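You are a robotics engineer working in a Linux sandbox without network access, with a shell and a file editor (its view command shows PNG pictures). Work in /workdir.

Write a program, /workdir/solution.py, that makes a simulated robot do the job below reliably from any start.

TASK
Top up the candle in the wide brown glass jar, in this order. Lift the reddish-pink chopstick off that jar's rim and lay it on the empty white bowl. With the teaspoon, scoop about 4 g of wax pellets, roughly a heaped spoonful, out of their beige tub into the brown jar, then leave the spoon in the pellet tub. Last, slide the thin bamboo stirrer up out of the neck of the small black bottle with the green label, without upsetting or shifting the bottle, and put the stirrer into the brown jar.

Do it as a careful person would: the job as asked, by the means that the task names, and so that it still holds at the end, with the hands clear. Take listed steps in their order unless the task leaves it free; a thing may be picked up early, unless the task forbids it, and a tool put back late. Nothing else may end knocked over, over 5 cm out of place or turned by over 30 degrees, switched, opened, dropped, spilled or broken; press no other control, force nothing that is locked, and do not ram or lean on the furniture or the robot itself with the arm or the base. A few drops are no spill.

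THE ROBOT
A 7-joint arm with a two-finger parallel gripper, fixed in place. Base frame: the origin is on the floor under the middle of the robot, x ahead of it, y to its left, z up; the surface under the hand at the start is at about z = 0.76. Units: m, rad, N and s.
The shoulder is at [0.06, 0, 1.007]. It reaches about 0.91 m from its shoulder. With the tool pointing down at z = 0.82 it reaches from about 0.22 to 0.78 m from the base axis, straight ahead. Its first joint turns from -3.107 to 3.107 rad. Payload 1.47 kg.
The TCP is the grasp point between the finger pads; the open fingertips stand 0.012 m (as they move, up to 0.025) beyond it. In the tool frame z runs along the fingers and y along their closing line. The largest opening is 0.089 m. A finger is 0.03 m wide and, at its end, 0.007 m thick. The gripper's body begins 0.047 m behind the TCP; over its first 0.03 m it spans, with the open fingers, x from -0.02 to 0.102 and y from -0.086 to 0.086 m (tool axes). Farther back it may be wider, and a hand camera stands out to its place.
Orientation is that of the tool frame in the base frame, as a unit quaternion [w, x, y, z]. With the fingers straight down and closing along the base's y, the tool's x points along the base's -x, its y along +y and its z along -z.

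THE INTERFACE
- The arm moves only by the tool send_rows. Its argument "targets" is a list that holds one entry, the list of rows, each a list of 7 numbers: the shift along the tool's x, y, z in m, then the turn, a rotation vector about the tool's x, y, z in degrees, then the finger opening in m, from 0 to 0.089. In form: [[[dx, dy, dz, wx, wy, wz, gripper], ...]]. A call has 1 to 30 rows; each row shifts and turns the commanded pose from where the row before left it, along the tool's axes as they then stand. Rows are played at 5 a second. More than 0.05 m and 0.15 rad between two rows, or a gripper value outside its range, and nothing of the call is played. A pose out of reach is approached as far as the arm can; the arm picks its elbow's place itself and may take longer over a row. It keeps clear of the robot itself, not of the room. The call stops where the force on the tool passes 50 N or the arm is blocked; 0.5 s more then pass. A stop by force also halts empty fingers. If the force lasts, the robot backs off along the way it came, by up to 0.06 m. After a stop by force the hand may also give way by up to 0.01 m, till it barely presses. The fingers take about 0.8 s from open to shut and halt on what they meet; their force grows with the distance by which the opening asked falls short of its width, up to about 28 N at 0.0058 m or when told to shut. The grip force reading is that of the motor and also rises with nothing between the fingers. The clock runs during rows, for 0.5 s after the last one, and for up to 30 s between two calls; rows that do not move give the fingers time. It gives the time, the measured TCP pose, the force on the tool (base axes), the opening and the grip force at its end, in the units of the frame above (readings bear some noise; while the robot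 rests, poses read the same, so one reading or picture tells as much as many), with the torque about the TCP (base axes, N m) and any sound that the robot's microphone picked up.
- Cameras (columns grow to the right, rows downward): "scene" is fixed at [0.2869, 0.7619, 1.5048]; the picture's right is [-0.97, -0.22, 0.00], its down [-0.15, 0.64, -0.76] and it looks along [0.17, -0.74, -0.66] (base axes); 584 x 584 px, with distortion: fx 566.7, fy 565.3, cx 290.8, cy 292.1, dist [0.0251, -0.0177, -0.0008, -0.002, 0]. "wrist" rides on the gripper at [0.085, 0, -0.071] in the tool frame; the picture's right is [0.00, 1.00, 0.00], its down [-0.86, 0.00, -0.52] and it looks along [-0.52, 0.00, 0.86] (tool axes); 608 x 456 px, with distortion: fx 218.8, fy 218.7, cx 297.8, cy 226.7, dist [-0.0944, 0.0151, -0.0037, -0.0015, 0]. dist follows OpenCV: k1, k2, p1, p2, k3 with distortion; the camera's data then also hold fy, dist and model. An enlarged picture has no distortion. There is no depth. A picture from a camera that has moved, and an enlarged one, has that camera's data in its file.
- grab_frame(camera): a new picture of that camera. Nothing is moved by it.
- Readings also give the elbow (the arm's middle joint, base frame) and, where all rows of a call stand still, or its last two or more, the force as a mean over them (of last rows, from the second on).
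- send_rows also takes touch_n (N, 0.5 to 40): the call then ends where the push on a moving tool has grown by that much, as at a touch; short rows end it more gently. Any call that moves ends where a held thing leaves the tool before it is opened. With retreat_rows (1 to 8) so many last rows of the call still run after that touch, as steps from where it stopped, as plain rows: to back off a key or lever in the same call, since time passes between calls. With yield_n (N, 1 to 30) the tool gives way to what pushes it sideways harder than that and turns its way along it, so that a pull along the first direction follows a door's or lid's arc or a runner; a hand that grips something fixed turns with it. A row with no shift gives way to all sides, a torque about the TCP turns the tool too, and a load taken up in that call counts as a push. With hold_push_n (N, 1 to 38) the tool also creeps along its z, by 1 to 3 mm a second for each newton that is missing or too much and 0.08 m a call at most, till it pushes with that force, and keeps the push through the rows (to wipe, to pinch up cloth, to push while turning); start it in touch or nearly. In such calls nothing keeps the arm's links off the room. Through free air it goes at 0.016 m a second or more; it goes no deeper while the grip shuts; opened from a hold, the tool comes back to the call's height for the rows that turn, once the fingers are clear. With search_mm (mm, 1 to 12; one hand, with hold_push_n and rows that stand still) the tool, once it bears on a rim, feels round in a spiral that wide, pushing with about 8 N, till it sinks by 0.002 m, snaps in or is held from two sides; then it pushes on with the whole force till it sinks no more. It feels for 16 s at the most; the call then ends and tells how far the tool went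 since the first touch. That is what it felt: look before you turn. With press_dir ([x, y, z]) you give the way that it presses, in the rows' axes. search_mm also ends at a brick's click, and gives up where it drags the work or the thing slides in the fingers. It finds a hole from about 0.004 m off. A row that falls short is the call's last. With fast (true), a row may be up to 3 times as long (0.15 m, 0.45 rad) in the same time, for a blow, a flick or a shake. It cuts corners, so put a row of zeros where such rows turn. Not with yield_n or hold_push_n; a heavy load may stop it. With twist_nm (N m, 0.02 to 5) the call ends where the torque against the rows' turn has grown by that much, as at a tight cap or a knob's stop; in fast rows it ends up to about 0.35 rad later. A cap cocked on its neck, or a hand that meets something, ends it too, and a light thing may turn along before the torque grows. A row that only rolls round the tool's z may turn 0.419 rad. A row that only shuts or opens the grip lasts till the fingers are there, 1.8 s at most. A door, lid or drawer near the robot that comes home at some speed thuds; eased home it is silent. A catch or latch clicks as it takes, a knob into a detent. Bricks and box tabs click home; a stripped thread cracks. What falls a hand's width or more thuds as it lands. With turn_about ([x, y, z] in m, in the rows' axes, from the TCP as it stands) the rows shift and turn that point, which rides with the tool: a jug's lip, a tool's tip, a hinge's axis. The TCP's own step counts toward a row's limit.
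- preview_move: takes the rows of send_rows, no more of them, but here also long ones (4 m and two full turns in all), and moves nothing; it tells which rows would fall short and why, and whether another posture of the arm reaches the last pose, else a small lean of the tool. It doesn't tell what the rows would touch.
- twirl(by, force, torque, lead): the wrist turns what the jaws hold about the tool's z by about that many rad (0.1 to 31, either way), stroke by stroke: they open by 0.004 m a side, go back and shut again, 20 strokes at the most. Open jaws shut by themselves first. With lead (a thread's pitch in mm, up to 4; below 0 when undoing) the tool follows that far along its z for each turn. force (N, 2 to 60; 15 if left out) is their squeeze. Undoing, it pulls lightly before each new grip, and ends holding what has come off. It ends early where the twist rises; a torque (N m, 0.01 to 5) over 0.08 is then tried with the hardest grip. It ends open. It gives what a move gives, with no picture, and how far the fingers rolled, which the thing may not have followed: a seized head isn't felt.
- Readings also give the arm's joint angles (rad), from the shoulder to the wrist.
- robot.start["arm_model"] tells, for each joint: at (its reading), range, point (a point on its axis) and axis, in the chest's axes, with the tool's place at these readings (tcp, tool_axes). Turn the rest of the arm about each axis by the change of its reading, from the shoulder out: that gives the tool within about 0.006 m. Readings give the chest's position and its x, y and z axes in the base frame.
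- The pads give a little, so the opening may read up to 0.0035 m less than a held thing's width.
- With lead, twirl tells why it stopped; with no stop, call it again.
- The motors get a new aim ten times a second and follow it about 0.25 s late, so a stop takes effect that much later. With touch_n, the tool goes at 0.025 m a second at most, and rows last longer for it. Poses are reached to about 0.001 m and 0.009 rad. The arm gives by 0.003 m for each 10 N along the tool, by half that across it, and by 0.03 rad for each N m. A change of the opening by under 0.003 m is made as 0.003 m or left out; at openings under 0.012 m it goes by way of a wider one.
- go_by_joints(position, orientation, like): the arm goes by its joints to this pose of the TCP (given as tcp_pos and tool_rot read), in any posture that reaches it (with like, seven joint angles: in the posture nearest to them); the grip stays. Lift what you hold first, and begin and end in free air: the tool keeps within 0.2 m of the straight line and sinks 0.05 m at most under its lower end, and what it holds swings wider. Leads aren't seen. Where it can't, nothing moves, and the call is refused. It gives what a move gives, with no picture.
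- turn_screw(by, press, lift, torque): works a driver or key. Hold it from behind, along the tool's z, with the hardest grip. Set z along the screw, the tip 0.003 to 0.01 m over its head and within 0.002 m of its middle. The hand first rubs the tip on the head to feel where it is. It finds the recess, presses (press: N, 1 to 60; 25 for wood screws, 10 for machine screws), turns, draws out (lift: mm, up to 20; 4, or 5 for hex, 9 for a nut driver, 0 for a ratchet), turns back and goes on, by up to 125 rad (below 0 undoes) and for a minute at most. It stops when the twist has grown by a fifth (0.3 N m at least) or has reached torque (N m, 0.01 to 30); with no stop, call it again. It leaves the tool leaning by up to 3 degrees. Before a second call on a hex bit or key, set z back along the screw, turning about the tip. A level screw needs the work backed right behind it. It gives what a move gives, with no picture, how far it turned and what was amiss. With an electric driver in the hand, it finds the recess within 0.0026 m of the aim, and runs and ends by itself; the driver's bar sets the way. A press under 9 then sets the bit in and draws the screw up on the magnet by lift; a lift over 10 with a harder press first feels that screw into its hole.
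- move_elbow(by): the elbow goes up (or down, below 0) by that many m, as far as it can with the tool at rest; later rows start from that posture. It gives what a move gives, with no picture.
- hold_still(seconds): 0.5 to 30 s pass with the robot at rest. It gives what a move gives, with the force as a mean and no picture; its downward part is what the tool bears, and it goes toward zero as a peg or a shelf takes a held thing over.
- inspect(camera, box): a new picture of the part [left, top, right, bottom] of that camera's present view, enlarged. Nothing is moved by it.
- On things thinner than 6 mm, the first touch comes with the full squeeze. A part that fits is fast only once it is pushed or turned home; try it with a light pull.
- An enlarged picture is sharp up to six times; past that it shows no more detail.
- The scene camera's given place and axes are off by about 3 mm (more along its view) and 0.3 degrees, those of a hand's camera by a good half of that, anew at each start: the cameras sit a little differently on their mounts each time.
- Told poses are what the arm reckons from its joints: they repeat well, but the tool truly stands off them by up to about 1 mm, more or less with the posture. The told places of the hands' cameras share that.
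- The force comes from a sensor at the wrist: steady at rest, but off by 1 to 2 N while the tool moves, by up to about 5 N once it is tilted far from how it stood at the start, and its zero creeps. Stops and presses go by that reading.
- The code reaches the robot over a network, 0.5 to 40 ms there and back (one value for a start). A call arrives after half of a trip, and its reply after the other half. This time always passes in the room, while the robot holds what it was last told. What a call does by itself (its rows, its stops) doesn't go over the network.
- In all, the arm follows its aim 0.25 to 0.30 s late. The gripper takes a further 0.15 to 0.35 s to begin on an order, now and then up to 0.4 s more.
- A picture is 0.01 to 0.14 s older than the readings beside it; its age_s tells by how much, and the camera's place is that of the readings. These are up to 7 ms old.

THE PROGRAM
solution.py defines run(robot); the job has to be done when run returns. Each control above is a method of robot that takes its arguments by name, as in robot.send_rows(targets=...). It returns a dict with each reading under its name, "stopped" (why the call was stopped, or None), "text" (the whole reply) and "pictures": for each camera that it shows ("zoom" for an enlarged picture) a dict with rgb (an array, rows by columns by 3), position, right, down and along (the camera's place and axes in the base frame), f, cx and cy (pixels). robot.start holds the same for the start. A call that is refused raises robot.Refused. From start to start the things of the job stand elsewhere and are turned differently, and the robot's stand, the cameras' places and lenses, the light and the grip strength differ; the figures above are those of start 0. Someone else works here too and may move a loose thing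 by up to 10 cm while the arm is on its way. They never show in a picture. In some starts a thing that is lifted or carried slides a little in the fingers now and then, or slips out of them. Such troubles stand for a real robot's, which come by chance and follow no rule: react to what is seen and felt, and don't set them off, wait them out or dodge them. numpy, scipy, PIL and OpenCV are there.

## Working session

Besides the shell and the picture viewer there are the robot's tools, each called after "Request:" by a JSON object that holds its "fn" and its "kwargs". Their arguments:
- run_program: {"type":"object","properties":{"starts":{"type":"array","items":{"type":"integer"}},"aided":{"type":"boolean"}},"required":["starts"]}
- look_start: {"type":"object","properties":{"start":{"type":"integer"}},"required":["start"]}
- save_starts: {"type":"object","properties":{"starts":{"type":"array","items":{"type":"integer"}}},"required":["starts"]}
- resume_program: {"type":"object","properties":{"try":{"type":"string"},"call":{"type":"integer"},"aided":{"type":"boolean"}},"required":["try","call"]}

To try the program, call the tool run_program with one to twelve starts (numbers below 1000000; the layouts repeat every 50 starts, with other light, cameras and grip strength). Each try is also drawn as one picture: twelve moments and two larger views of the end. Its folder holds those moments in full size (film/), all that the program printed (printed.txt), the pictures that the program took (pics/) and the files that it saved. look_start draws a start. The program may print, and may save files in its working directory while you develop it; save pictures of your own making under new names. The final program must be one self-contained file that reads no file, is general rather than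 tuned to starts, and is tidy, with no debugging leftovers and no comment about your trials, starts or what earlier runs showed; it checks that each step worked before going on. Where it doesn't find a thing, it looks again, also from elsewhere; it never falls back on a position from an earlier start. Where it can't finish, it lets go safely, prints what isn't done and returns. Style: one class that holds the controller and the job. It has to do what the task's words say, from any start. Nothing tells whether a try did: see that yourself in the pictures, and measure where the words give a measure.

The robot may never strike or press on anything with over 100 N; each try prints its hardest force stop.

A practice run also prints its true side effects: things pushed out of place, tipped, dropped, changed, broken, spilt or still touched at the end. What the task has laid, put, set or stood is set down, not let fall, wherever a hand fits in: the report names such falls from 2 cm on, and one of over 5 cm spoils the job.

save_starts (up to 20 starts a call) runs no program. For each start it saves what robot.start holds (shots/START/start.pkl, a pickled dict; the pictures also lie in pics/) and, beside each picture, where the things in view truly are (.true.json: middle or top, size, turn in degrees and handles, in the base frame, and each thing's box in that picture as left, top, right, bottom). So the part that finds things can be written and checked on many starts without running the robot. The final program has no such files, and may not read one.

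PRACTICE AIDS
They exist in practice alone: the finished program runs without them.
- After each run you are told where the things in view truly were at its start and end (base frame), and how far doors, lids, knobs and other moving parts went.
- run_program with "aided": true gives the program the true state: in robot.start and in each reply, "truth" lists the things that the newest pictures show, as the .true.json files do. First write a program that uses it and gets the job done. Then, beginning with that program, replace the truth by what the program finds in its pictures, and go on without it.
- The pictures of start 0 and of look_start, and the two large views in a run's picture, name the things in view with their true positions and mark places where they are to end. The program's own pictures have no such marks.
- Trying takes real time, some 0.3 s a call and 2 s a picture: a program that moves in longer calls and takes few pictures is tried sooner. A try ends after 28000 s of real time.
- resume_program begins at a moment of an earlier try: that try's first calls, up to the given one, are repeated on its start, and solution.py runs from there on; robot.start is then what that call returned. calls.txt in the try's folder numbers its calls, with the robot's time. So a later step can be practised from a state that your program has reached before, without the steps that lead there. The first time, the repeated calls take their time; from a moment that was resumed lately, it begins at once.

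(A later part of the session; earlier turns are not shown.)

View /workdir/dev/m1.png

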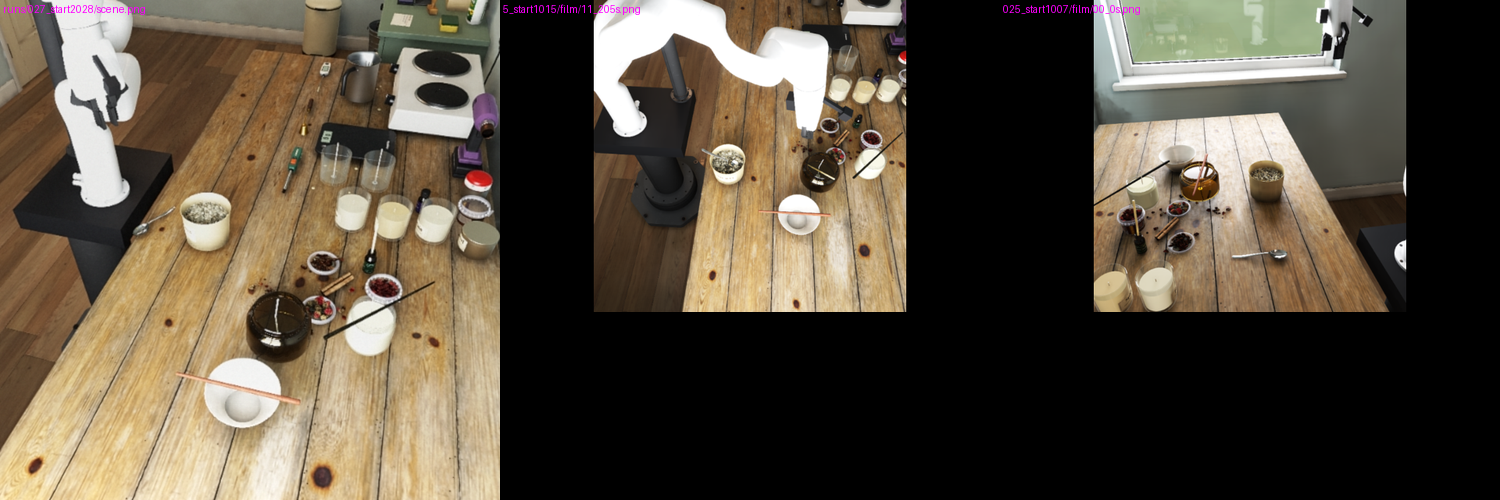

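```bash
cd /workdir; ls; ls dev src; cat src/b_core.py
```

```text
__pycache__
dev
pics
runs
shots
solution.py
src
start0
dev:
aided.py
base.py
build.sh
data.py
e1.py
e2.py
e3.py
e4.py
e5.py
e6.py
ed.py
ends.py
fake.py
final_1.py
final_2.py
hold.pkl
inject.py
kin.py
lint.py
m1.png
m2.png
mont.py
o7.txt
p1.py
p10.py
p11.py
p12.py
p13.py
p14.py
p15.py
p16.py
p17.py
p18.py
p19.py
p2.py
p20.py
p21.py
p22.py
p23.py
p24.py
p25.py
p26.py
p27.py
p28.py
p29.py
p3.py
p30.py
p31.py
p32.py
p33.py
p34.py
p35.py
p4.py
p5.py
p6.py
p7.py
p8.py
p9.py
pv.py
seg.npy
stub.py
summ.py
t1.py
t10.py
t2.py
t3.py
t4.py
t5.py
t6.py
t7.py
t8.py
t9.py
tools.py
tr.py
truth.py
watch.py
weigh.py
x1.py
x2.py
x3.py

src:
a2_pic.py
a3_class.py
a_head.py
b_core.py
c_see.py
d_job.py
e_run.py
    def __init__(self, robot):
        self.robot = robot
        self.reading = robot.start
        self.pose = self.measured_pose()
        self.grip = min(WIDE_OPEN, robot.start["opening"])
        self.load_arm(robot.start)
        self.load_cameras(robot.start)
        self.overview = None    # the newest wide picture of the bench
        self.seen = {}          # where each thing was last seen
        self.vessels = {}       # the middles of bowl, tub and jar
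        self.sticks = {}        # the frames of chopstick and stirrer
        self.spoon = None       # the frame of the spoon on the table
        self.bottle = None      # the middle of the stirrer's bottle
        self.pile = None        # the places in the jar that pellets cover
        self.held = None        # the name of the thing in the fingers
        self.hold = None        # the tool's pose in that thing's frame
        self.hidden = None      # (vessel, held thing) where the vessel is in place but out of view
        self.disturbed = False  # whether the spoon was moved or has fallen
        self.poured = False     # whether the spoon was tipped over the jar

    # ---------------------------------------------------------------- the arm's model

    def load_arm(self, start):
        model = start["arm_model"]
        chest = shift(start["chest position"])
        chest[:3, :3] = np.transpose(start["chest axes"])
        self.joint_zero = np.array(model["at"])
        self.joint_range = np.array(model["range"])
        self.joint_points = apply(chest, model["point"])
        self.joint_axes = unit(model["axis"]) @ chest[:3, :3].T
        self.joint_cross = np.cross(np.eye(3), self.joint_axes[:, None])
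        self.tool_zero = chest @ shift(model["tcp"])
        self.tool_zero[:3, :3] = Rotation.from_matrix(
            chest[:3, :3] @ np.transpose(model["tool_axes"])).as_matrix()
        self.shoulder = self.joint_points[1]

    def forward(self, joints):
        """The tool's pose and the Jacobian at these joint angles."""
        angles = (joints - self.joint_zero)[:, None, None]
        cross = self.joint_cross
        turns = np.eye(3) + np.sin(angles) * cross + (1 - np.cos(angles)) * (cross @ cross)
        link, points, axes = np.eye(4), np.empty((7, 3)), np.empty((7, 3))
        for k in range(7):
            points[k] = link[:3, :3] @ self.joint_points[k] + link[:3, 3]
            axes[k] = link[:3, :3] @ self.joint_axes[k]
            link[:3, :3] = link[:3, :3] @ turns[k]
            link[:3, 3] = points[k] - link[:3, :3] @ self.joint_points[k]
        pose = link @ self.tool_zero
        return pose, np.vstack([np.cross(axes, pose[:3, 3] - points).T, 0.3 * axes.T])

    def solve(self, pose, joints, relax=0.0):
        """Joint angles near these that reach the pose with some reserve, or None."""
        low, high = self.joint_range.T
        for count in range(45 if relax else 15):
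            now, jacobian = self.forward(joints)
            twist = cv2.Rodrigues(pose[:3, :3] @ now[:3, :3].T)[0].ravel()
            error = np.r_[pose[:3, 3] - now[:3, 3], 0.3 * twist]
            inverted = jacobian.T @ np.linalg.inv(jacobian @ jacobian.T + 2e-4 * np.eye(6))
            wish = 1.2 * (np.maximum(low + 0.3 - joints, 0) - np.maximum(joints - high + 0.3, 0))
            wish[2] -= relax * joints[2]
            change = inverted @ error + (wish - inverted @ jacobian @ wish) * (count < 35)
            if np.linalg.norm(error) < 1e-3 and (not relax or np.abs(change).max() < 3e-3):
                return joints if joints[3] > 0.65 else None
            change *= min(1.0, 0.4 / np.abs(change).max())
            joints = np.clip(joints + change, low + 0.04, high - 0.04)
        return None

    def postures(self, pose):
        """Yields postures that reach the pose, the plainest first."""
        outward = self.outward(pose[:3, 3])
        roll = np.radians((outward - heading(pose[:3, 1]) + 90) % 360 - 180)
        outward = np.radians(outward)
        seeds = [(0.0, 0.0, roll)]
        seeds += [(side, 0.0, roll) for side in (0.9, -0.9)]
        seeds += [(side, -2.0 * side, roll + 2.0 * side) for side in (1.2, -1.2)]
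        for swivel, forearm, wrist in seeds:
            wrist = np.clip((wrist + np.pi) % (2 * np.pi) - np.pi, -2.8, 2.8)
            seed = np.array([outward - 0.7 * swivel, 0.3, swivel, 1.6, forearm, 1.0, wrist])
            joints = self.solve(pose, seed, relax=0.02 if swivel else 0.3)
            if joints is not None:
                yield joints

    def follow(self, joints, poses):
        """The posture after going through the poses, or None if the arm can't."""
        for pose in subdivide([self.forward(joints)[0]] + list(poses), 0.05, 15):
            joints = self.solve(pose, joints)
            if joints is None:
                return None
        return joints

    def reachable(self, poses):
        """Whether the arm can go through the poses from its plainest posture at the first."""
        joints = next(self.postures(poses[0]), None)
        return joints is not None and self.follow(joints, poses[1:]) is not None

    def outward(self, point):
        return heading(np.asarray(point)[:2] - self.shoulder[:2])

    def within_reach(self, place):
        return 0.15 < np.linalg.norm(place[:2] - self.shoulder[:2]) < 0.95

    # ---------------------------------------------------------------- keeping clear

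    @staticmethod
    def hand_points(opening):
        """Points on the fingers, their links, the gripper's body, the camera and the wrist."""
        half = opening / 2
        slices = [  # z, the values of x, the values of y (mirrored)
            (0.025, (-0.016, 0, 0.016), (half, half + 0.007)),
            (0.012, (-0.016, 0, 0.016), (half, half + 0.014)),
            (-0.005, (-0.016, 0.016), (half, half + 0.015)),
            (-0.022, (-0.016, 0.016), (half, half + 0.017)),
            (-0.036, (-0.012, 0.012), (half + 0.015, half + 0.031)),
            (-0.050, (-0.008, 0.008), (half + 0.044,)),
            (-0.050, (-0.021, 0.021), (0, 0.025, 0.05)),
            (-0.066, (-0.008, 0.008), (half + 0.053,)),
            (-0.085, (-0.027, 0.027), (0.025, 0.053)),
            (-0.085, (-0.066, -0.04), (0.016,)),
            (-0.130, (-0.066,), (0.016,)),
            (-0.064, (0.097,), (0.014,)), (-0.077, (0.074,), (0.014,)),
            (-0.087, (0.112,), (0.014,)), (-0.100, (0.06, 0.09), (0.014,)),
            (-0.130, (-0.036, 0.036), (0, 0.05)),
            (-0.190, (-0.042, 0, 0.042), (0, 0.055)),
            (-0.260, (-0.05, 0, 0.05), (0, 0.05))]
        return np.array([(x, side * y, z) for z, xs, ys in slices
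                         for x, y, side in product(xs, ys, (1, -1))])

    @staticmethod
    def distance_to_outline(points, centre, outline):
        local = np.c_[np.linalg.norm(points[:, :2] - centre[:2], axis=1), points[:, 2] - TABLE]
        nearest = np.inf
        for first, second in zip(np.array(outline), np.array(outline)[1:]):
            edge = second - first
            share = np.clip((local - first) @ edge / (edge @ edge), 0, 1)
            nearest = min(nearest, np.linalg.norm(local - first - share[:, None] * edge, axis=1).min())
        return nearest

    def clearance(self, poses, shape, spare=()):
        """The least distance from a shape, taken through the poses, to the known things."""
        path = [poses[0]] + subdivide(poses, 0.012, 8)
        points = np.vstack([apply(pose, shape) for pose in path])
        solids = [(centre, OUTLINES[name]) for name, centre in self.vessels.items() if name not in spare]
        if "jar" in self.vessels and "wick" not in spare:
            solids.append((self.vessels["jar"], WICK))
        if self.bottle is not None and "bottle" not in spare:
            solids.append((self.bottle, BOTTLE))
        room = [self.distance_to_outline(points, centre, outline) for centre, outline in solids]
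        if "table" not in spare:
            room.append(points[:, 2].min() - TABLE)
        for name, stick in self.sticks.items():
            if name not in spare and name != self.held:
                local = apply(inverse(stick), points)
                local[:, 0] -= np.clip(local[:, 0], 0, STICKS[name][0])
                room.append(np.linalg.norm(local, axis=1).min() - STICKS[name][1])
        return min(room, default=np.inf)

    @staticmethod
    def shape_of(name):
        if name == "spoon":
            return np.vstack([SPOON_HANDLE, SPOON_BOWL, SPOON_BOWL * (1, -1, 1), (0, 0, -SPOON_BRIM)])
        return np.outer(np.linspace(0, STICKS[name][0], 30), (1, 0, 0))

    def tool_points(self):
        """Points on the hand and on what it holds, in the tool frame."""
        load = [apply(inverse(self.hold), self.shape_of(self.held))] if self.held else []
        return np.vstack([self.hand_points(self.grip), *load])

    def raised(self, pose):
        """The pose, lifted until the hand and what it holds are above everything on the table."""
        return shift(UP * max(0.0, FREE_AIR - apply(pose, self.tool_points())[:, 2].min())) @ pose

    def from_beside(self, poses):
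        """The poses, led by one to the side, where the hand and its load don't hide what is below."""
        sideways = 0.085 * unit(poses[0][:3, 1] * (1, 1, 0))
        options = [shift(side * sideways + UP * 0.015) @ poses[0] for side in (1, -1)]
        beside = min(options, key=lambda pose: abs(np.linalg.norm((pose[:3, 3] - self.shoulder)[:2]) - 0.45))
        return [beside, *poses]

    # ---------------------------------------------------------------- moving

    def measured_pose(self):
        pose = shift(self.reading["tcp_pos"])
        pose[:3, :3] = Rotation.from_quat(np.roll(self.reading["tool_rot"], -1)).as_matrix()
        return pose

    def joints(self):
        return np.array(self.reading["joint angles"])

    def rows(self, poses):
        rows = []
        for first, second in zip([self.pose] + poses, poses):
            step = inverse(first) @ second
            twist = Rotation.from_matrix(step[:3, :3]).as_rotvec(degrees=True)
            rows.append([*step[:3, 3].tolist(), *twist.tolist(), float(self.grip)])
        return rows

    def arrive(self, reading, goal):
        """Takes in a move's reading; tells whether the tool got to its goal."""
        self.reading = reading
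        measured = self.measured_pose()
        distance, angle = gap(measured, goal)
        there = not reading["stopped"] and distance < 0.004 and angle < 1.5
        self.pose = blend(goal, measured, 0.5) if there else measured
        if self.held and reading["opening"] < 0.0015:
            name, self.held = self.held, None
            self.seen[name] = measured[:2, 3]
            raise RuntimeError(f"the {name} slipped out of the fingers")
        return there

    def move(self, poses, step=0.03, angle=7.0, touch=None):
        """Goes through the poses. With touch (N), tells whether a touch ended the move."""
        path = subdivide([self.pose] + list(poses), step, angle)
        options = {"touch_n": touch} if touch else {}
        for begin in range(0, len(path), 30):
            part = path[begin:begin + 30]
            reading = self.robot.send_rows(targets=[self.rows(part)], **options)
            if not self.arrive(reading, part[-1]):
                if touch and reading["stopped"]:
                    return True
                if reading["stopped"] or gap(self.pose, part[-1])[0] > 0.012:
                    raise RuntimeError(reading["stopped"] or "the arm fell short")
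        return False

    def creep(self, poses, step=0.005):
        """Goes slowly through the poses, where nothing is meant to be touched hard."""
        if self.move(poses, step, 3.0, touch=4.0):
            raise RuntimeError("the hand met something on its way")

    def touch_down(self, pose, step, force):
        """Goes toward the pose until something stops the tool twice at the same place."""
        place = None
        while self.move([pose], step, 2.0, touch=force):
            if place is not None and gap(place, self.pose)[0] < 0.002:
                return True
            place = self.pose
        return False

    def feel_table(self, grasp):
        """Lowers the fingers to where they barely clear the table."""
        self.move([shift(UP * 0.006) @ grasp], 0.004)
        if not self.move([shift(UP * -0.006) @ grasp], 0.0015, touch=2.0):
            raise RuntimeError("the fingers didn't find the table")
        self.move([shift(UP * 0.0005) @ self.pose])

    def retreat(self, way, step):
        """Shifts the hand this way, drawing it in as well where the arm is too far stretched."""
        inward = -unit((self.pose[:3, 3] - self.shoulder) * (1, 1, 0))
        options = [shift(way + inward * distance) @ self.pose for distance in (0.0, 0.015, 0.03, 0.045, 0.06)]
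        self.move([next((pose for pose in options if self.follow(self.joints(), [pose]) is not None),
                        options[-1])], step)

    def rise(self):
        """Lifts the hand into free air."""
        height = self.raised(self.pose)[2, 3] - self.pose[2, 3]
        if height > 0.005:
            self.retreat(UP * height, 0.03)

    def can_move(self, poses):
        """Asks the robot whether it can go through the poses from where it is."""
        reply = self.robot.preview_move(targets=[self.rows(list(poses))])
        return not str(reply.get("would fall short", "")).startswith("row")

    def travel(self, pose, then=()):
        """Goes by free air to the pose, in a posture from which the poses after it can be reached."""
        above = self.raised(pose)
        self.rise()
        for joints in self.postures(above):
            if self.follow(joints, [pose, *then]) is None:
                continue
            orientation = np.roll(Rotation.from_matrix(above[:3, :3]).as_quat(), 1)
            try:
                reading = self.robot.go_by_joints(
                    position=above[:3, 3].tolist(), orientation=orientation.tolist(), like=joints.tolist())
            except self.robot.Refused:
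                continue
            if not self.arrive(reading, above) and reading["stopped"]:
                raise RuntimeError(reading["stopped"])
            if not then or self.can_move([pose, *then]):
                if gap(self.pose, pose)[0] > 0.002:
                    self.move([pose])
                return True
        return False

        self.grip = opening
        self.arrive(self.robot.send_rows(targets=[self.rows([self.pose] * 2)]), self.pose)
        return self.reading["opening"]

    def take(self, name, hold):
        """Shuts the fingers on a thing; hold is the tool's pose in that thing's frame."""
        if not 0.003 < self.set_grip(0.0) < 0.012:
            self.set_grip(AJAR)
            raise RuntimeError(f"the fingers missed the {name}")
        self.held, self.hold = name, hold

    def release(self):
        """Lets go and draws the fingers back."""
        self.held = None
        self.set_grip(0.018)
        self.robot.hold_still(seconds=0.5)
        self.retreat(-0.045 * self.pose[:3, 2], 0.006)

    def lay_down(self, roll=0.0):
        """Sets what is held down on a bare part of the table, as level as the hand allows."""
        shape = self.tool_points()
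        lean = np.clip(np.degrees(np.arcsin(self.hold[0, 2] * np.sign(self.hold[0, 0]))), -25, 25)
        for place, swing in product(self.bare_places(), (0, 90, -90, 180)):
            pose = hand(self.outward(place) + swing, lean) @ turn("x", roll)
            middle = apply(pose @ inverse(self.hold), self.shape_of(self.held)).mean(0)
            pose = shift(*(place - middle[:2]), TABLE - apply(pose, shape)[:, 2].min()) @ pose
            if (self.clearance([pose], shape, ("table",)) > 0.03 and self.travel(shift(UP * 0.03) @ pose, [pose])
                    and self.touch_down(shift(UP * -0.015) @ pose, 0.003, 2.0)):
                self.seen[self.held] = place
                return self.release()
        raise RuntimeError(f"there is no bare place for the {self.held}")
```

```bash
cd /workdir; cat src/a_head.py src/a3_class.py; cat src/e_run.py
```

```text
"""Tops up a candle: chopstick onto the bowl, a spoonful of pellets and the stirrer into the jar.

Poses are 4 x 4 matrices in the base frame, lengths are in m and angles in degrees.
"""

from itertools import product

import cv2
import numpy as np
from scipy.spatial.transform import Rotation

TABLE = 0.76
FREE_AIR = TABLE + 0.21
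UP = np.array([0.0, 0.0, 1.0])

FINGER_TIP = 0.025
WIDE_OPEN = 0.089
AJAR = 0.026

# Straight edges of a wide-open finger in the tool frame, with y counted from its pad.
FINGER_EDGES = np.array([
    [(0.0108, 0.0, 0.0105), (-0.0112, 0.0, 0.0105)], [(-0.0137, 0.0, 0.008), (-0.0137, 0.0, -0.016)],
    [(0.0133, 0.009, 0.010), (0.0133, 0.009, -0.002)], [(0.0133, 0.003, 0.0128), (0.0133, 0.008, 0.0128)]])

# Round things as (radius, height) outlines; a vessel's outline ends at its rim.
OUTLINES = {
    "bowl": [(0.0, 0.008), (0.028, 0.008), (0.064, 0.056)],
    "tub": [(0.052, 0.0), (0.057, 0.088)],
    "jar": [(0.061, 0.0), (0.061, 0.055), (0.050, 0.066), (0.050, 0.079)],
}
WICK = [(0.006, 0.0), (0.006, 0.113), (0.0, 0.113)]
BOTTLE = [(0.013, 0.0), (0.013, 0.06)]
RINGS = {"bowl": [(0.064, 0.054)], "tub": [(0.0572, 0.087)],
         "jar": [(0.0612, 0.054), (0.0607, 0.003), (0.0618, 0.048), (0.049, 0.081)]}
RIM = {name: TABLE + outline[-1][1] for name, outline in OUTLINES.items()}

# Sticks as (length, radius).
STICKS = {"chopstick": (0.215, 0.0036), "stirrer": (0.15, 0.0025)}

# Thin things as (radius, the mix of light, red and yellow in which they stand out).
STREAKS = {"chopstick": (0.0036, (0, 5, -3.5)), "stirrer": (0.0025, (2, -4, 0)),
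           "stirrer in wax": (0.0025, (2, -2, -2)), "handle": (0.004, (1.2, -2, -6))}

# What is to lean in a vessel, and the stretch of it before and after the rim that shows well.
LEANERS = {"jar": ("stirrer in wax", (-0.035, 0.015)), "tub": ("handle", (-0.012, 0.025))}

# Pale areas on the jar's floor as seen from above, in square millimetres.
WICK_AREA = 210
AREA_PER_GRAM = 230

# The spoon as (along, half width, height) from the middle of its bowl's brim, lying on the table.
SPOON_BRIM = 0.010
SPOON_HANDLE = np.array([
    (-0.117, 0.0010, -0.0075), (-0.115, 0.0034, -0.0078), (-0.110, 0.0046, -0.0082),
    (-0.097, 0.0046, -0.0078), (-0.087, 0.0042, -0.0060), (-0.077, 0.0038, -0.0037),
    (-0.057, 0.0028, -0.0005), (-0.040, 0.0022, 0.0024), (-0.030, 0.0022, 0.0030),
    (-0.025, 0.0027, 0.0022)])
SPOON_BOWL = np.array([
    (-0.0225, 0.0034, 0.0015), (-0.0190, 0.0079, 0.0008), (-0.0140, 0.0114, 0.0),
    (-0.0080, 0.0137, -0.0005), (0.0, 0.0144, -0.0007), (0.0070, 0.0135, -0.0007),
    (0.0130, 0.0110, -0.0005), (0.0190, 0.0078, 0.0), (0.0225, 0.0040, 0.0),
    (0.0233, 0.0010, 0.0)])
SPOON_GRIP = -0.052
SPOON_TAIL = -0.104

# The spoon's ways in the tub, as (forward of its middle, over its rim, pitch).
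SCOOP = [(-0.005, 0.045, 0), (-0.010, 0.012, 48), (-0.010, -0.018, 48), (0.004, -0.038, 46),
         (0.025, -0.038, 37), (0.027, -0.028, 30), (0.027, -0.017, 22), (0.024, -0.007, 15),
         (0.018, 0.004, 8), (0.010, 0.018, -2), (0.000, 0.045, -2)]
REST = [(0.0, 0.045, 0), (0.004, 0.010, 32), (0.010, -0.015, 32), (0.024, -0.029, 29)]


# -------------------------------------------------------------------- poses

def unit(vector):
    vector = np.asarray(vector, float)
    return vector / np.linalg.norm(vector, axis=-1, keepdims=True)


def shift(*offset):
    pose = np.eye(4)
    pose[:3, 3] = np.ravel(offset)
    return pose


def turn(axis, angle):
    axis = np.eye(3)["xyz".index(axis)] if isinstance(axis, str) else unit(axis)
    pose = np.eye(4)
    pose[:3, :3] = cv2.Rodrigues(axis * np.radians(angle))[0]
    return pose


def inverse(pose):
    return np.linalg.inv(pose)


def apply(pose, points):
    return np.asarray(points, float) @ pose[:3, :3].T + pose[:3, 3]


def heading(vector):
    return np.degrees(np.arctan2(vector[1], vector[0]))


def gap(first, second):
    """The distance and the angle between two poses."""
    cosine = (np.trace(first[:3, :3].T @ second[:3, :3]) - 1) / 2
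    return np.linalg.norm(first[:3, 3] - second[:3, 3]), np.degrees(np.arccos(np.clip(cosine, -1, 1)))


def blend(first, second, share):
    pose = np.eye(4)
    twist = Rotation.from_matrix(first[:3, :3].T @ second[:3, :3]).as_rotvec()
    pose[:3, :3] = first[:3, :3] @ Rotation.from_rotvec(twist * share).as_matrix()
    pose[:3, 3] = first[:3, 3] + share * (second[:3, 3] - first[:3, 3])
    return pose


def subdivide(poses, step, angle):
    """The poses after the first, with enough between them to keep to this step and angle."""
    path = []
    for first, second in zip(poses, poses[1:]):
        distance, rotation = gap(first, second)
        count = max(1, int(np.ceil(max(distance / step, rotation / angle))))
        path += [blend(first, second, k / count) for k in range(1, count)] + [second]
    return path


def hand(azimuth, lean=0.0):
    """Fingers down, the camera toward the azimuth, the fingertips leaning that way too."""
    return turn("z", azimuth) @ turn("y", -lean) @ turn("x", 180)


def along(origin, direction):
    """A stick's frame: x along it and z as near to up as can be."""
    direction = unit(direction)
    return shift(origin) @ turn("z", heading(direction)) @ turn("y", -np.degrees(np.arcsin(direction[2])))




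class CandleJob:
    """The controller and the job. A step that goes wrong raises RuntimeError and is tried again."""



def run(robot):
    CandleJob(robot).run()
```

```bash
cd /workdir; cat src/c_see.py
```

```text
    # ---------------------------------------------------------------- looking

    def load_cameras(self, start):
        """Notes where the bench is and, by the open fingers, how far the hand camera is off its told place."""
        scene, wrist = start["pictures"]["scene"], develop(start["pictures"]["wrist"])
        eye, look = np.array(scene["position"]), np.array(scene["along"])
        self.bench = eye + look * (TABLE - eye[2]) / look[2]
        self.wrist = apply(inverse(self.pose), wrist["position"])
        edges = np.linspace(FINGER_EDGES[:, 0], FINGER_EDGES[:, 1], 12, axis=1) + (0, self.grip / 2, 0)
        edges = np.vstack([edges, edges * (1, -1, 1)])

        def score(errors):
            return match(wrist, apply(self.pose, edges - errors[:, None, None])).mean(-1)

        value, error = peaks(score, lattice(*[np.arange(-0.007, 0.0075, 0.001)] * 3), (0.0006,) * 3)[0]
        self.camera_error = error if value > 0.45 else np.zeros(3)

    def look(self, at_held=False):
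        """A picture from the hand camera; the hand and what it holds are left out unless asked for."""
        picture = develop(self.robot.grab_frame(camera="wrist")["pictures"]["wrist"])
        picture["position"] += self.pose[:3, :3] @ self.camera_error
        return picture if at_held else self.blank_hand(picture)

    def blank_hand(self, picture):
        points = self.hand_points(self.reading["opening"])
        fingers = points[(points[:, 2] > -0.07) & (np.abs(points[:, 0]) < 0.02)]
        body = lattice((0.022, -0.03), np.linspace(-0.062, 0.062, 7), (-0.046, -0.065))
        parts = [body] + [fingers[(side * fingers[:, 1] >= 0) & (low <= fingers[:, 2]) & (fingers[:, 2] <= high)]
                          for side in (1, -1) for low, high in ((-0.025, 0.03), (-0.07, -0.02))]
        if self.held:
            cube = lattice(*[(-0.004, 0.004)] * 3)
            parts.append(apply(inverse(self.hold), self.shape_of(self.held)[:, None] + cube).reshape(-1, 3))
        mask = np.zeros(picture["rgb"].shape[:2], np.uint8)
        for part in parts:
            corners = np.transpose(project(picture, apply(self.measured_pose(), part))).astype(np.int32)
            cv2.fillConvexPoly(mask, cv2.convexHull(corners), 1)
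        hidden = cv2.dilate(mask, np.ones((7, 7))) > 0
        picture["colour"][hidden] = picture["edges"][hidden] = np.nan
        return picture

    def view_of(self, point, distance=0.36, slant=0, swing=0):
        """A picture of a point from about this slant, and this swing round from the robot's side."""
        aim = hand(0, 9) @ turn("x", 24 if self.held else 0)
        options = product((0, 10, 20, 32, 45, -10, -20), (0, 20, -20, 40, -40, 70, -70, 100, -100))
        for more, further in sorted(options, key=lambda option: abs(option[0]) + abs(option[1]) / 2):
            pose = self.raised(shift(point) @ turn("z", self.outward(point) + swing + further)
                               @ turn("y", -slant - more) @ shift(0, 0, distance) @ aim @ shift(-self.wrist))
            joints = next(self.postures(pose), None)
            if joints is not None and joints[3] < 2.85 and self.travel(pose):
                return self.look()
        raise RuntimeError("there is no place to look from")

    def lookouts(self):
        """Yields wide pictures of the bench: the last one taken, then new ones from other places."""
        if self.overview:
            yield self.overview
        for distance, swing in ((0.55, 0), (0.4, 0), (0.55, 40), (0.55, -40), (0.4, 80), (0.4, -80)):
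            place = self.shoulder + distance * turn("z", self.outward(self.bench) + swing)[:3, 0]
            self.overview = self.view_of((*place[:2], TABLE), 0.52, 10)
            yield self.overview
            if not swing:
                yield develop(self.robot.grab_frame(camera="scene")["pictures"]["scene"])

    def bottles_in(self, picture, centre, radius):
        """A list of at most one (score, place); a wick in a dark jar must not pass for the stirrer."""
        guesses = patch(centre, radius, 0.003)
        for vessel in self.vessels.values():
            guesses = guesses[np.linalg.norm(guesses - vessel, axis=1) > 0.075]
        return [top for top in [bottle_in(picture, guesses)] if top[0] > 0.42]

    def leads(self, name):
        """Yields places where a thing may be: where it was last seen, then what wide pictures suggest."""
        if name in self.seen:
            yield self.seen[name]
        for picture in self.lookouts():
            if name in RINGS:
                tops = [top for top in vessels_in(picture, name, self.bench, 0.7, 2) if top[0] > 0.33]
            elif name == "spoon":
                tops = [top for top in spoons_in(picture, self.bench, 0.7, 2) if top[0] > 0.35]
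            else:
                tops = self.bottles_in(picture, self.bench, 0.7) if name == "stirrer" else []
                if name == "chopstick" or self.bottle is not None:
                    tops += [(value, ends.mean(0)) for value, ends in
                             sticks_in(picture, name, (*self.bench[:2], TABLE + 0.03), 0.7, 2) if value > 0.4]
            yield from (place[:2] for _, place in tops if self.within_reach(place))

    def find(self, name):
        """Measures where a thing is, from close by."""
        measure = {"spoon": self.measure_spoon, "chopstick": self.measure_stick,
                   "stirrer": self.measure_stirrer}.get(name, self.measure_vessel)
        if not any(measure(name, place) for place in self.leads(name)):
            raise RuntimeError(f"the {name} can't be found")

    def close_in(self, search, place, enough):
        """Searches from over a place, and again while what turns up is doubtful or far off."""
        for slant, swing in ((0, 0), (10, 30), (20, -30), (0, 0)):
            value, found = search(self.view_of((*place[:2], TABLE), 0.36, slant, swing), place, 0.2)[0]
            if value < enough - 0.1 or not self.within_reach(found):
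                break
            if value > enough and np.linalg.norm(found[:2] - place[:2]) < 0.05:
                return found
            place = found
        return None

    def measure_vessel(self, name, lead):
        place = self.close_in(lambda picture, *area: vessels_in(picture, name, *area), lead, 0.36)
        if place is not None:
            self.seen[name] = self.vessels[name] = place
        return place is not None

    def measure_spoon(self, name, lead):
        place = self.close_in(spoons_in, lead, 0.43)
        if place is not None:
            self.disturbed |= name in self.seen or np.linalg.norm(place[:2] - lead) > 0.025
            self.note_spoon(place)
        return place is not None

    def note_spoon(self, place):
        self.seen["spoon"] = place[:2]
        self.spoon = shift(*place[:2], TABLE + SPOON_BRIM) @ turn("z", place[2])

    def measure_stick(self, name, place):
        """Finds a lying or leaning stick from above, and its height from one side."""
        centre = np.r_[place, TABLE + 0.04]
        first = self.view_of(centre, 0.34)
        tops = [ends for value, ends in sticks_in(first, name, centre, 0.16, 3) if value > 0.25]
        if not tops:
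            return False
        swing = (heading(tops[0][1] - tops[0][0]) - self.outward(centre)) % 180 - 90
        second = self.view_of(tops[0].mean(0), 0.34, 30, np.clip(swing, -60, 60))
        length = STICKS[name][0]
        for ends in tops:
            value, ends = triangulate(first, second, name, ends)
            low, high = ends[np.argsort(ends[:, 2])]
            shortfall = length - np.linalg.norm(high - low)
            in_jar = np.linalg.norm(low[:2] - self.vessels["jar"]) < 0.06 and high[2] - low[2] > 0.025
            if value > 0.4 and -0.02 < shortfall < (0.07 if in_jar else 0.02):
                direction = unit(high - low)
                self.sticks[name] = along(low - direction * shortfall * (1.0 if in_jar else 0.5), direction)
                self.seen[name] = ends.mean(0)[:2]
                return True
        return False

    def measure_stirrer(self, name, place):
        """Finds the stirrer standing in its bottle, from three sides, or else where it has fallen."""
        for _, bottle in self.bottles_in(self.view_of((*place, TABLE + 0.08), 0.3, 42), place, 0.4):
            pictures = [self.view_of((*bottle[:2], TABLE + 0.08), 0.3, 42, swing) for swing in (0, -40, 40)]
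            value, (neck, top) = standing_stirrer(pictures, bottle)
            if value > 0.5:
                direction = unit(top - neck)
                self.sticks[name] = along(neck + direction * (TABLE + 0.004 - neck[2]) / direction[2], direction)
                self.seen[name] = self.bottle = neck[:2] - 0.014 * direction[:2]
                return True
        return self.bottle is not None and self.measure_stick(name, place)

    def confirm_stick(self, name):
        """Makes sure that the stick is still ahead of the fingers, and corrects its place sideways."""
        picture, stick = self.look(), self.sticks[name]
        if stick[2, 0] > 0.9:
            there = (bottle_looks(picture, patch(self.bottle, 0.004, 0.002)) > 0.25).any()
        else:
            ends, side = apply(stick, self.shape_of(name)[[0, -1]]), self.pose[:3, 1]
            value, offsets = peaks(lambda offsets: ridge(picture, name, ends + offsets[..., None] * side),
                                   lattice(*[np.arange(-0.008, 0.0085, 0.001)] * 2), (0.0005, 0.0005))[0]
            there = value > 0.15
            if there:
                low, high = ends + offsets[:, None] * side
                self.sticks[name] = along(low, high - low)
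        if not there:
            raise RuntimeError(f"the {name} was moved")

    def confirm_spoon(self):
        """Makes sure that the spoon is still under the fingers, and corrects its place."""
        before = self.spoon
        value, place = spoon_near(self.look(), np.r_[before[:2, 3], heading(before[:3, 0])])
        self.note_spoon(place)
        distance, angle = gap(before, self.spoon)
        if value < 0.32 or distance > 0.008 or angle > 6:
            raise RuntimeError("the spoon was moved")

    def has_moved(self, name):
        """Looks at a vessel under the hand, if need be from higher up; tells whether to line up anew."""
        before, start = self.vessels[name], self.pose
        value, place = vessels_in(self.look(), name, before, 0.13)[0]
        if value < 0.38 and (value < 0.1 or np.linalg.norm(place - before) > 0.012):
            self.retreat(UP * 0.1, 0.008)
            value, place = vessels_in(self.look(), name, before, 0.13)[0]
            self.move([start], 0.008)
        if value > 0.1 and np.linalg.norm(place - before) < 0.012:
            return False
        if value > 0.38:
            self.seen[name] = self.vessels[name] = place
        elif self.hidden == (name, self.held):
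            return False
        else:
            self.find(name)
            self.hidden = (name, self.held) if np.linalg.norm(self.vessels[name] - before) < 0.012 else None
        return True

    def spoon_in_hand(self):
        """How the empty spoon shows in the fingers, as (score, change to its pose)."""
        return held_spoon(self.look(at_held=True), self.measured_pose() @ inverse(self.hold))

    def has_slid(self):
        """Tells whether the hold on the spoon had to be corrected."""
        value, change = self.spoon_in_hand()
        distance, angle = gap(np.eye(4), change)
        if value < 0.36 or (distance < 0.003 and angle < 3):
            return False
        self.hold = inverse(change) @ self.hold
        return True

    def pellets_in_jar(self):
        """Tells whether a spoonful has arrived; the area gives its weight only roughly."""
        self.pile = pale_places(self.view_of((*self.vessels["jar"], TABLE), 0.33), self.vessels["jar"])
        return (len(self.pile) - WICK_AREA) / AREA_PER_GRAM > 1.6

    def leans_in(self, vessel):
        """Looks from up to three sides whether the spoon leans in the tub, or the stirrer in the jar."""
        self.find(vessel)
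        centre = self.vessels[vessel]
        return any(leans_on_rim(self.view_of((*centre, TABLE), 0.33, slant, swing), vessel, centre) > 0.48
                   for slant, swing in ((0, 0), (12, 50), (12, -50)))

    def bare_places(self):
        """Places around the middle of the bench, those of the evenest colour first."""
        picture = self.view_of((*self.bench[:2], TABLE), 0.52, 10)
        disc = np.vstack([circle(radius, 0, 30) for radius in (0.02, 0.05, 0.08, 0.11)])
        return best(lambda places: -np.ptp(colours(picture, placed(disc, places))[:3], axis=-1).sum(0),
                    patch(self.bench, 0.35, 0.03), 30)
```

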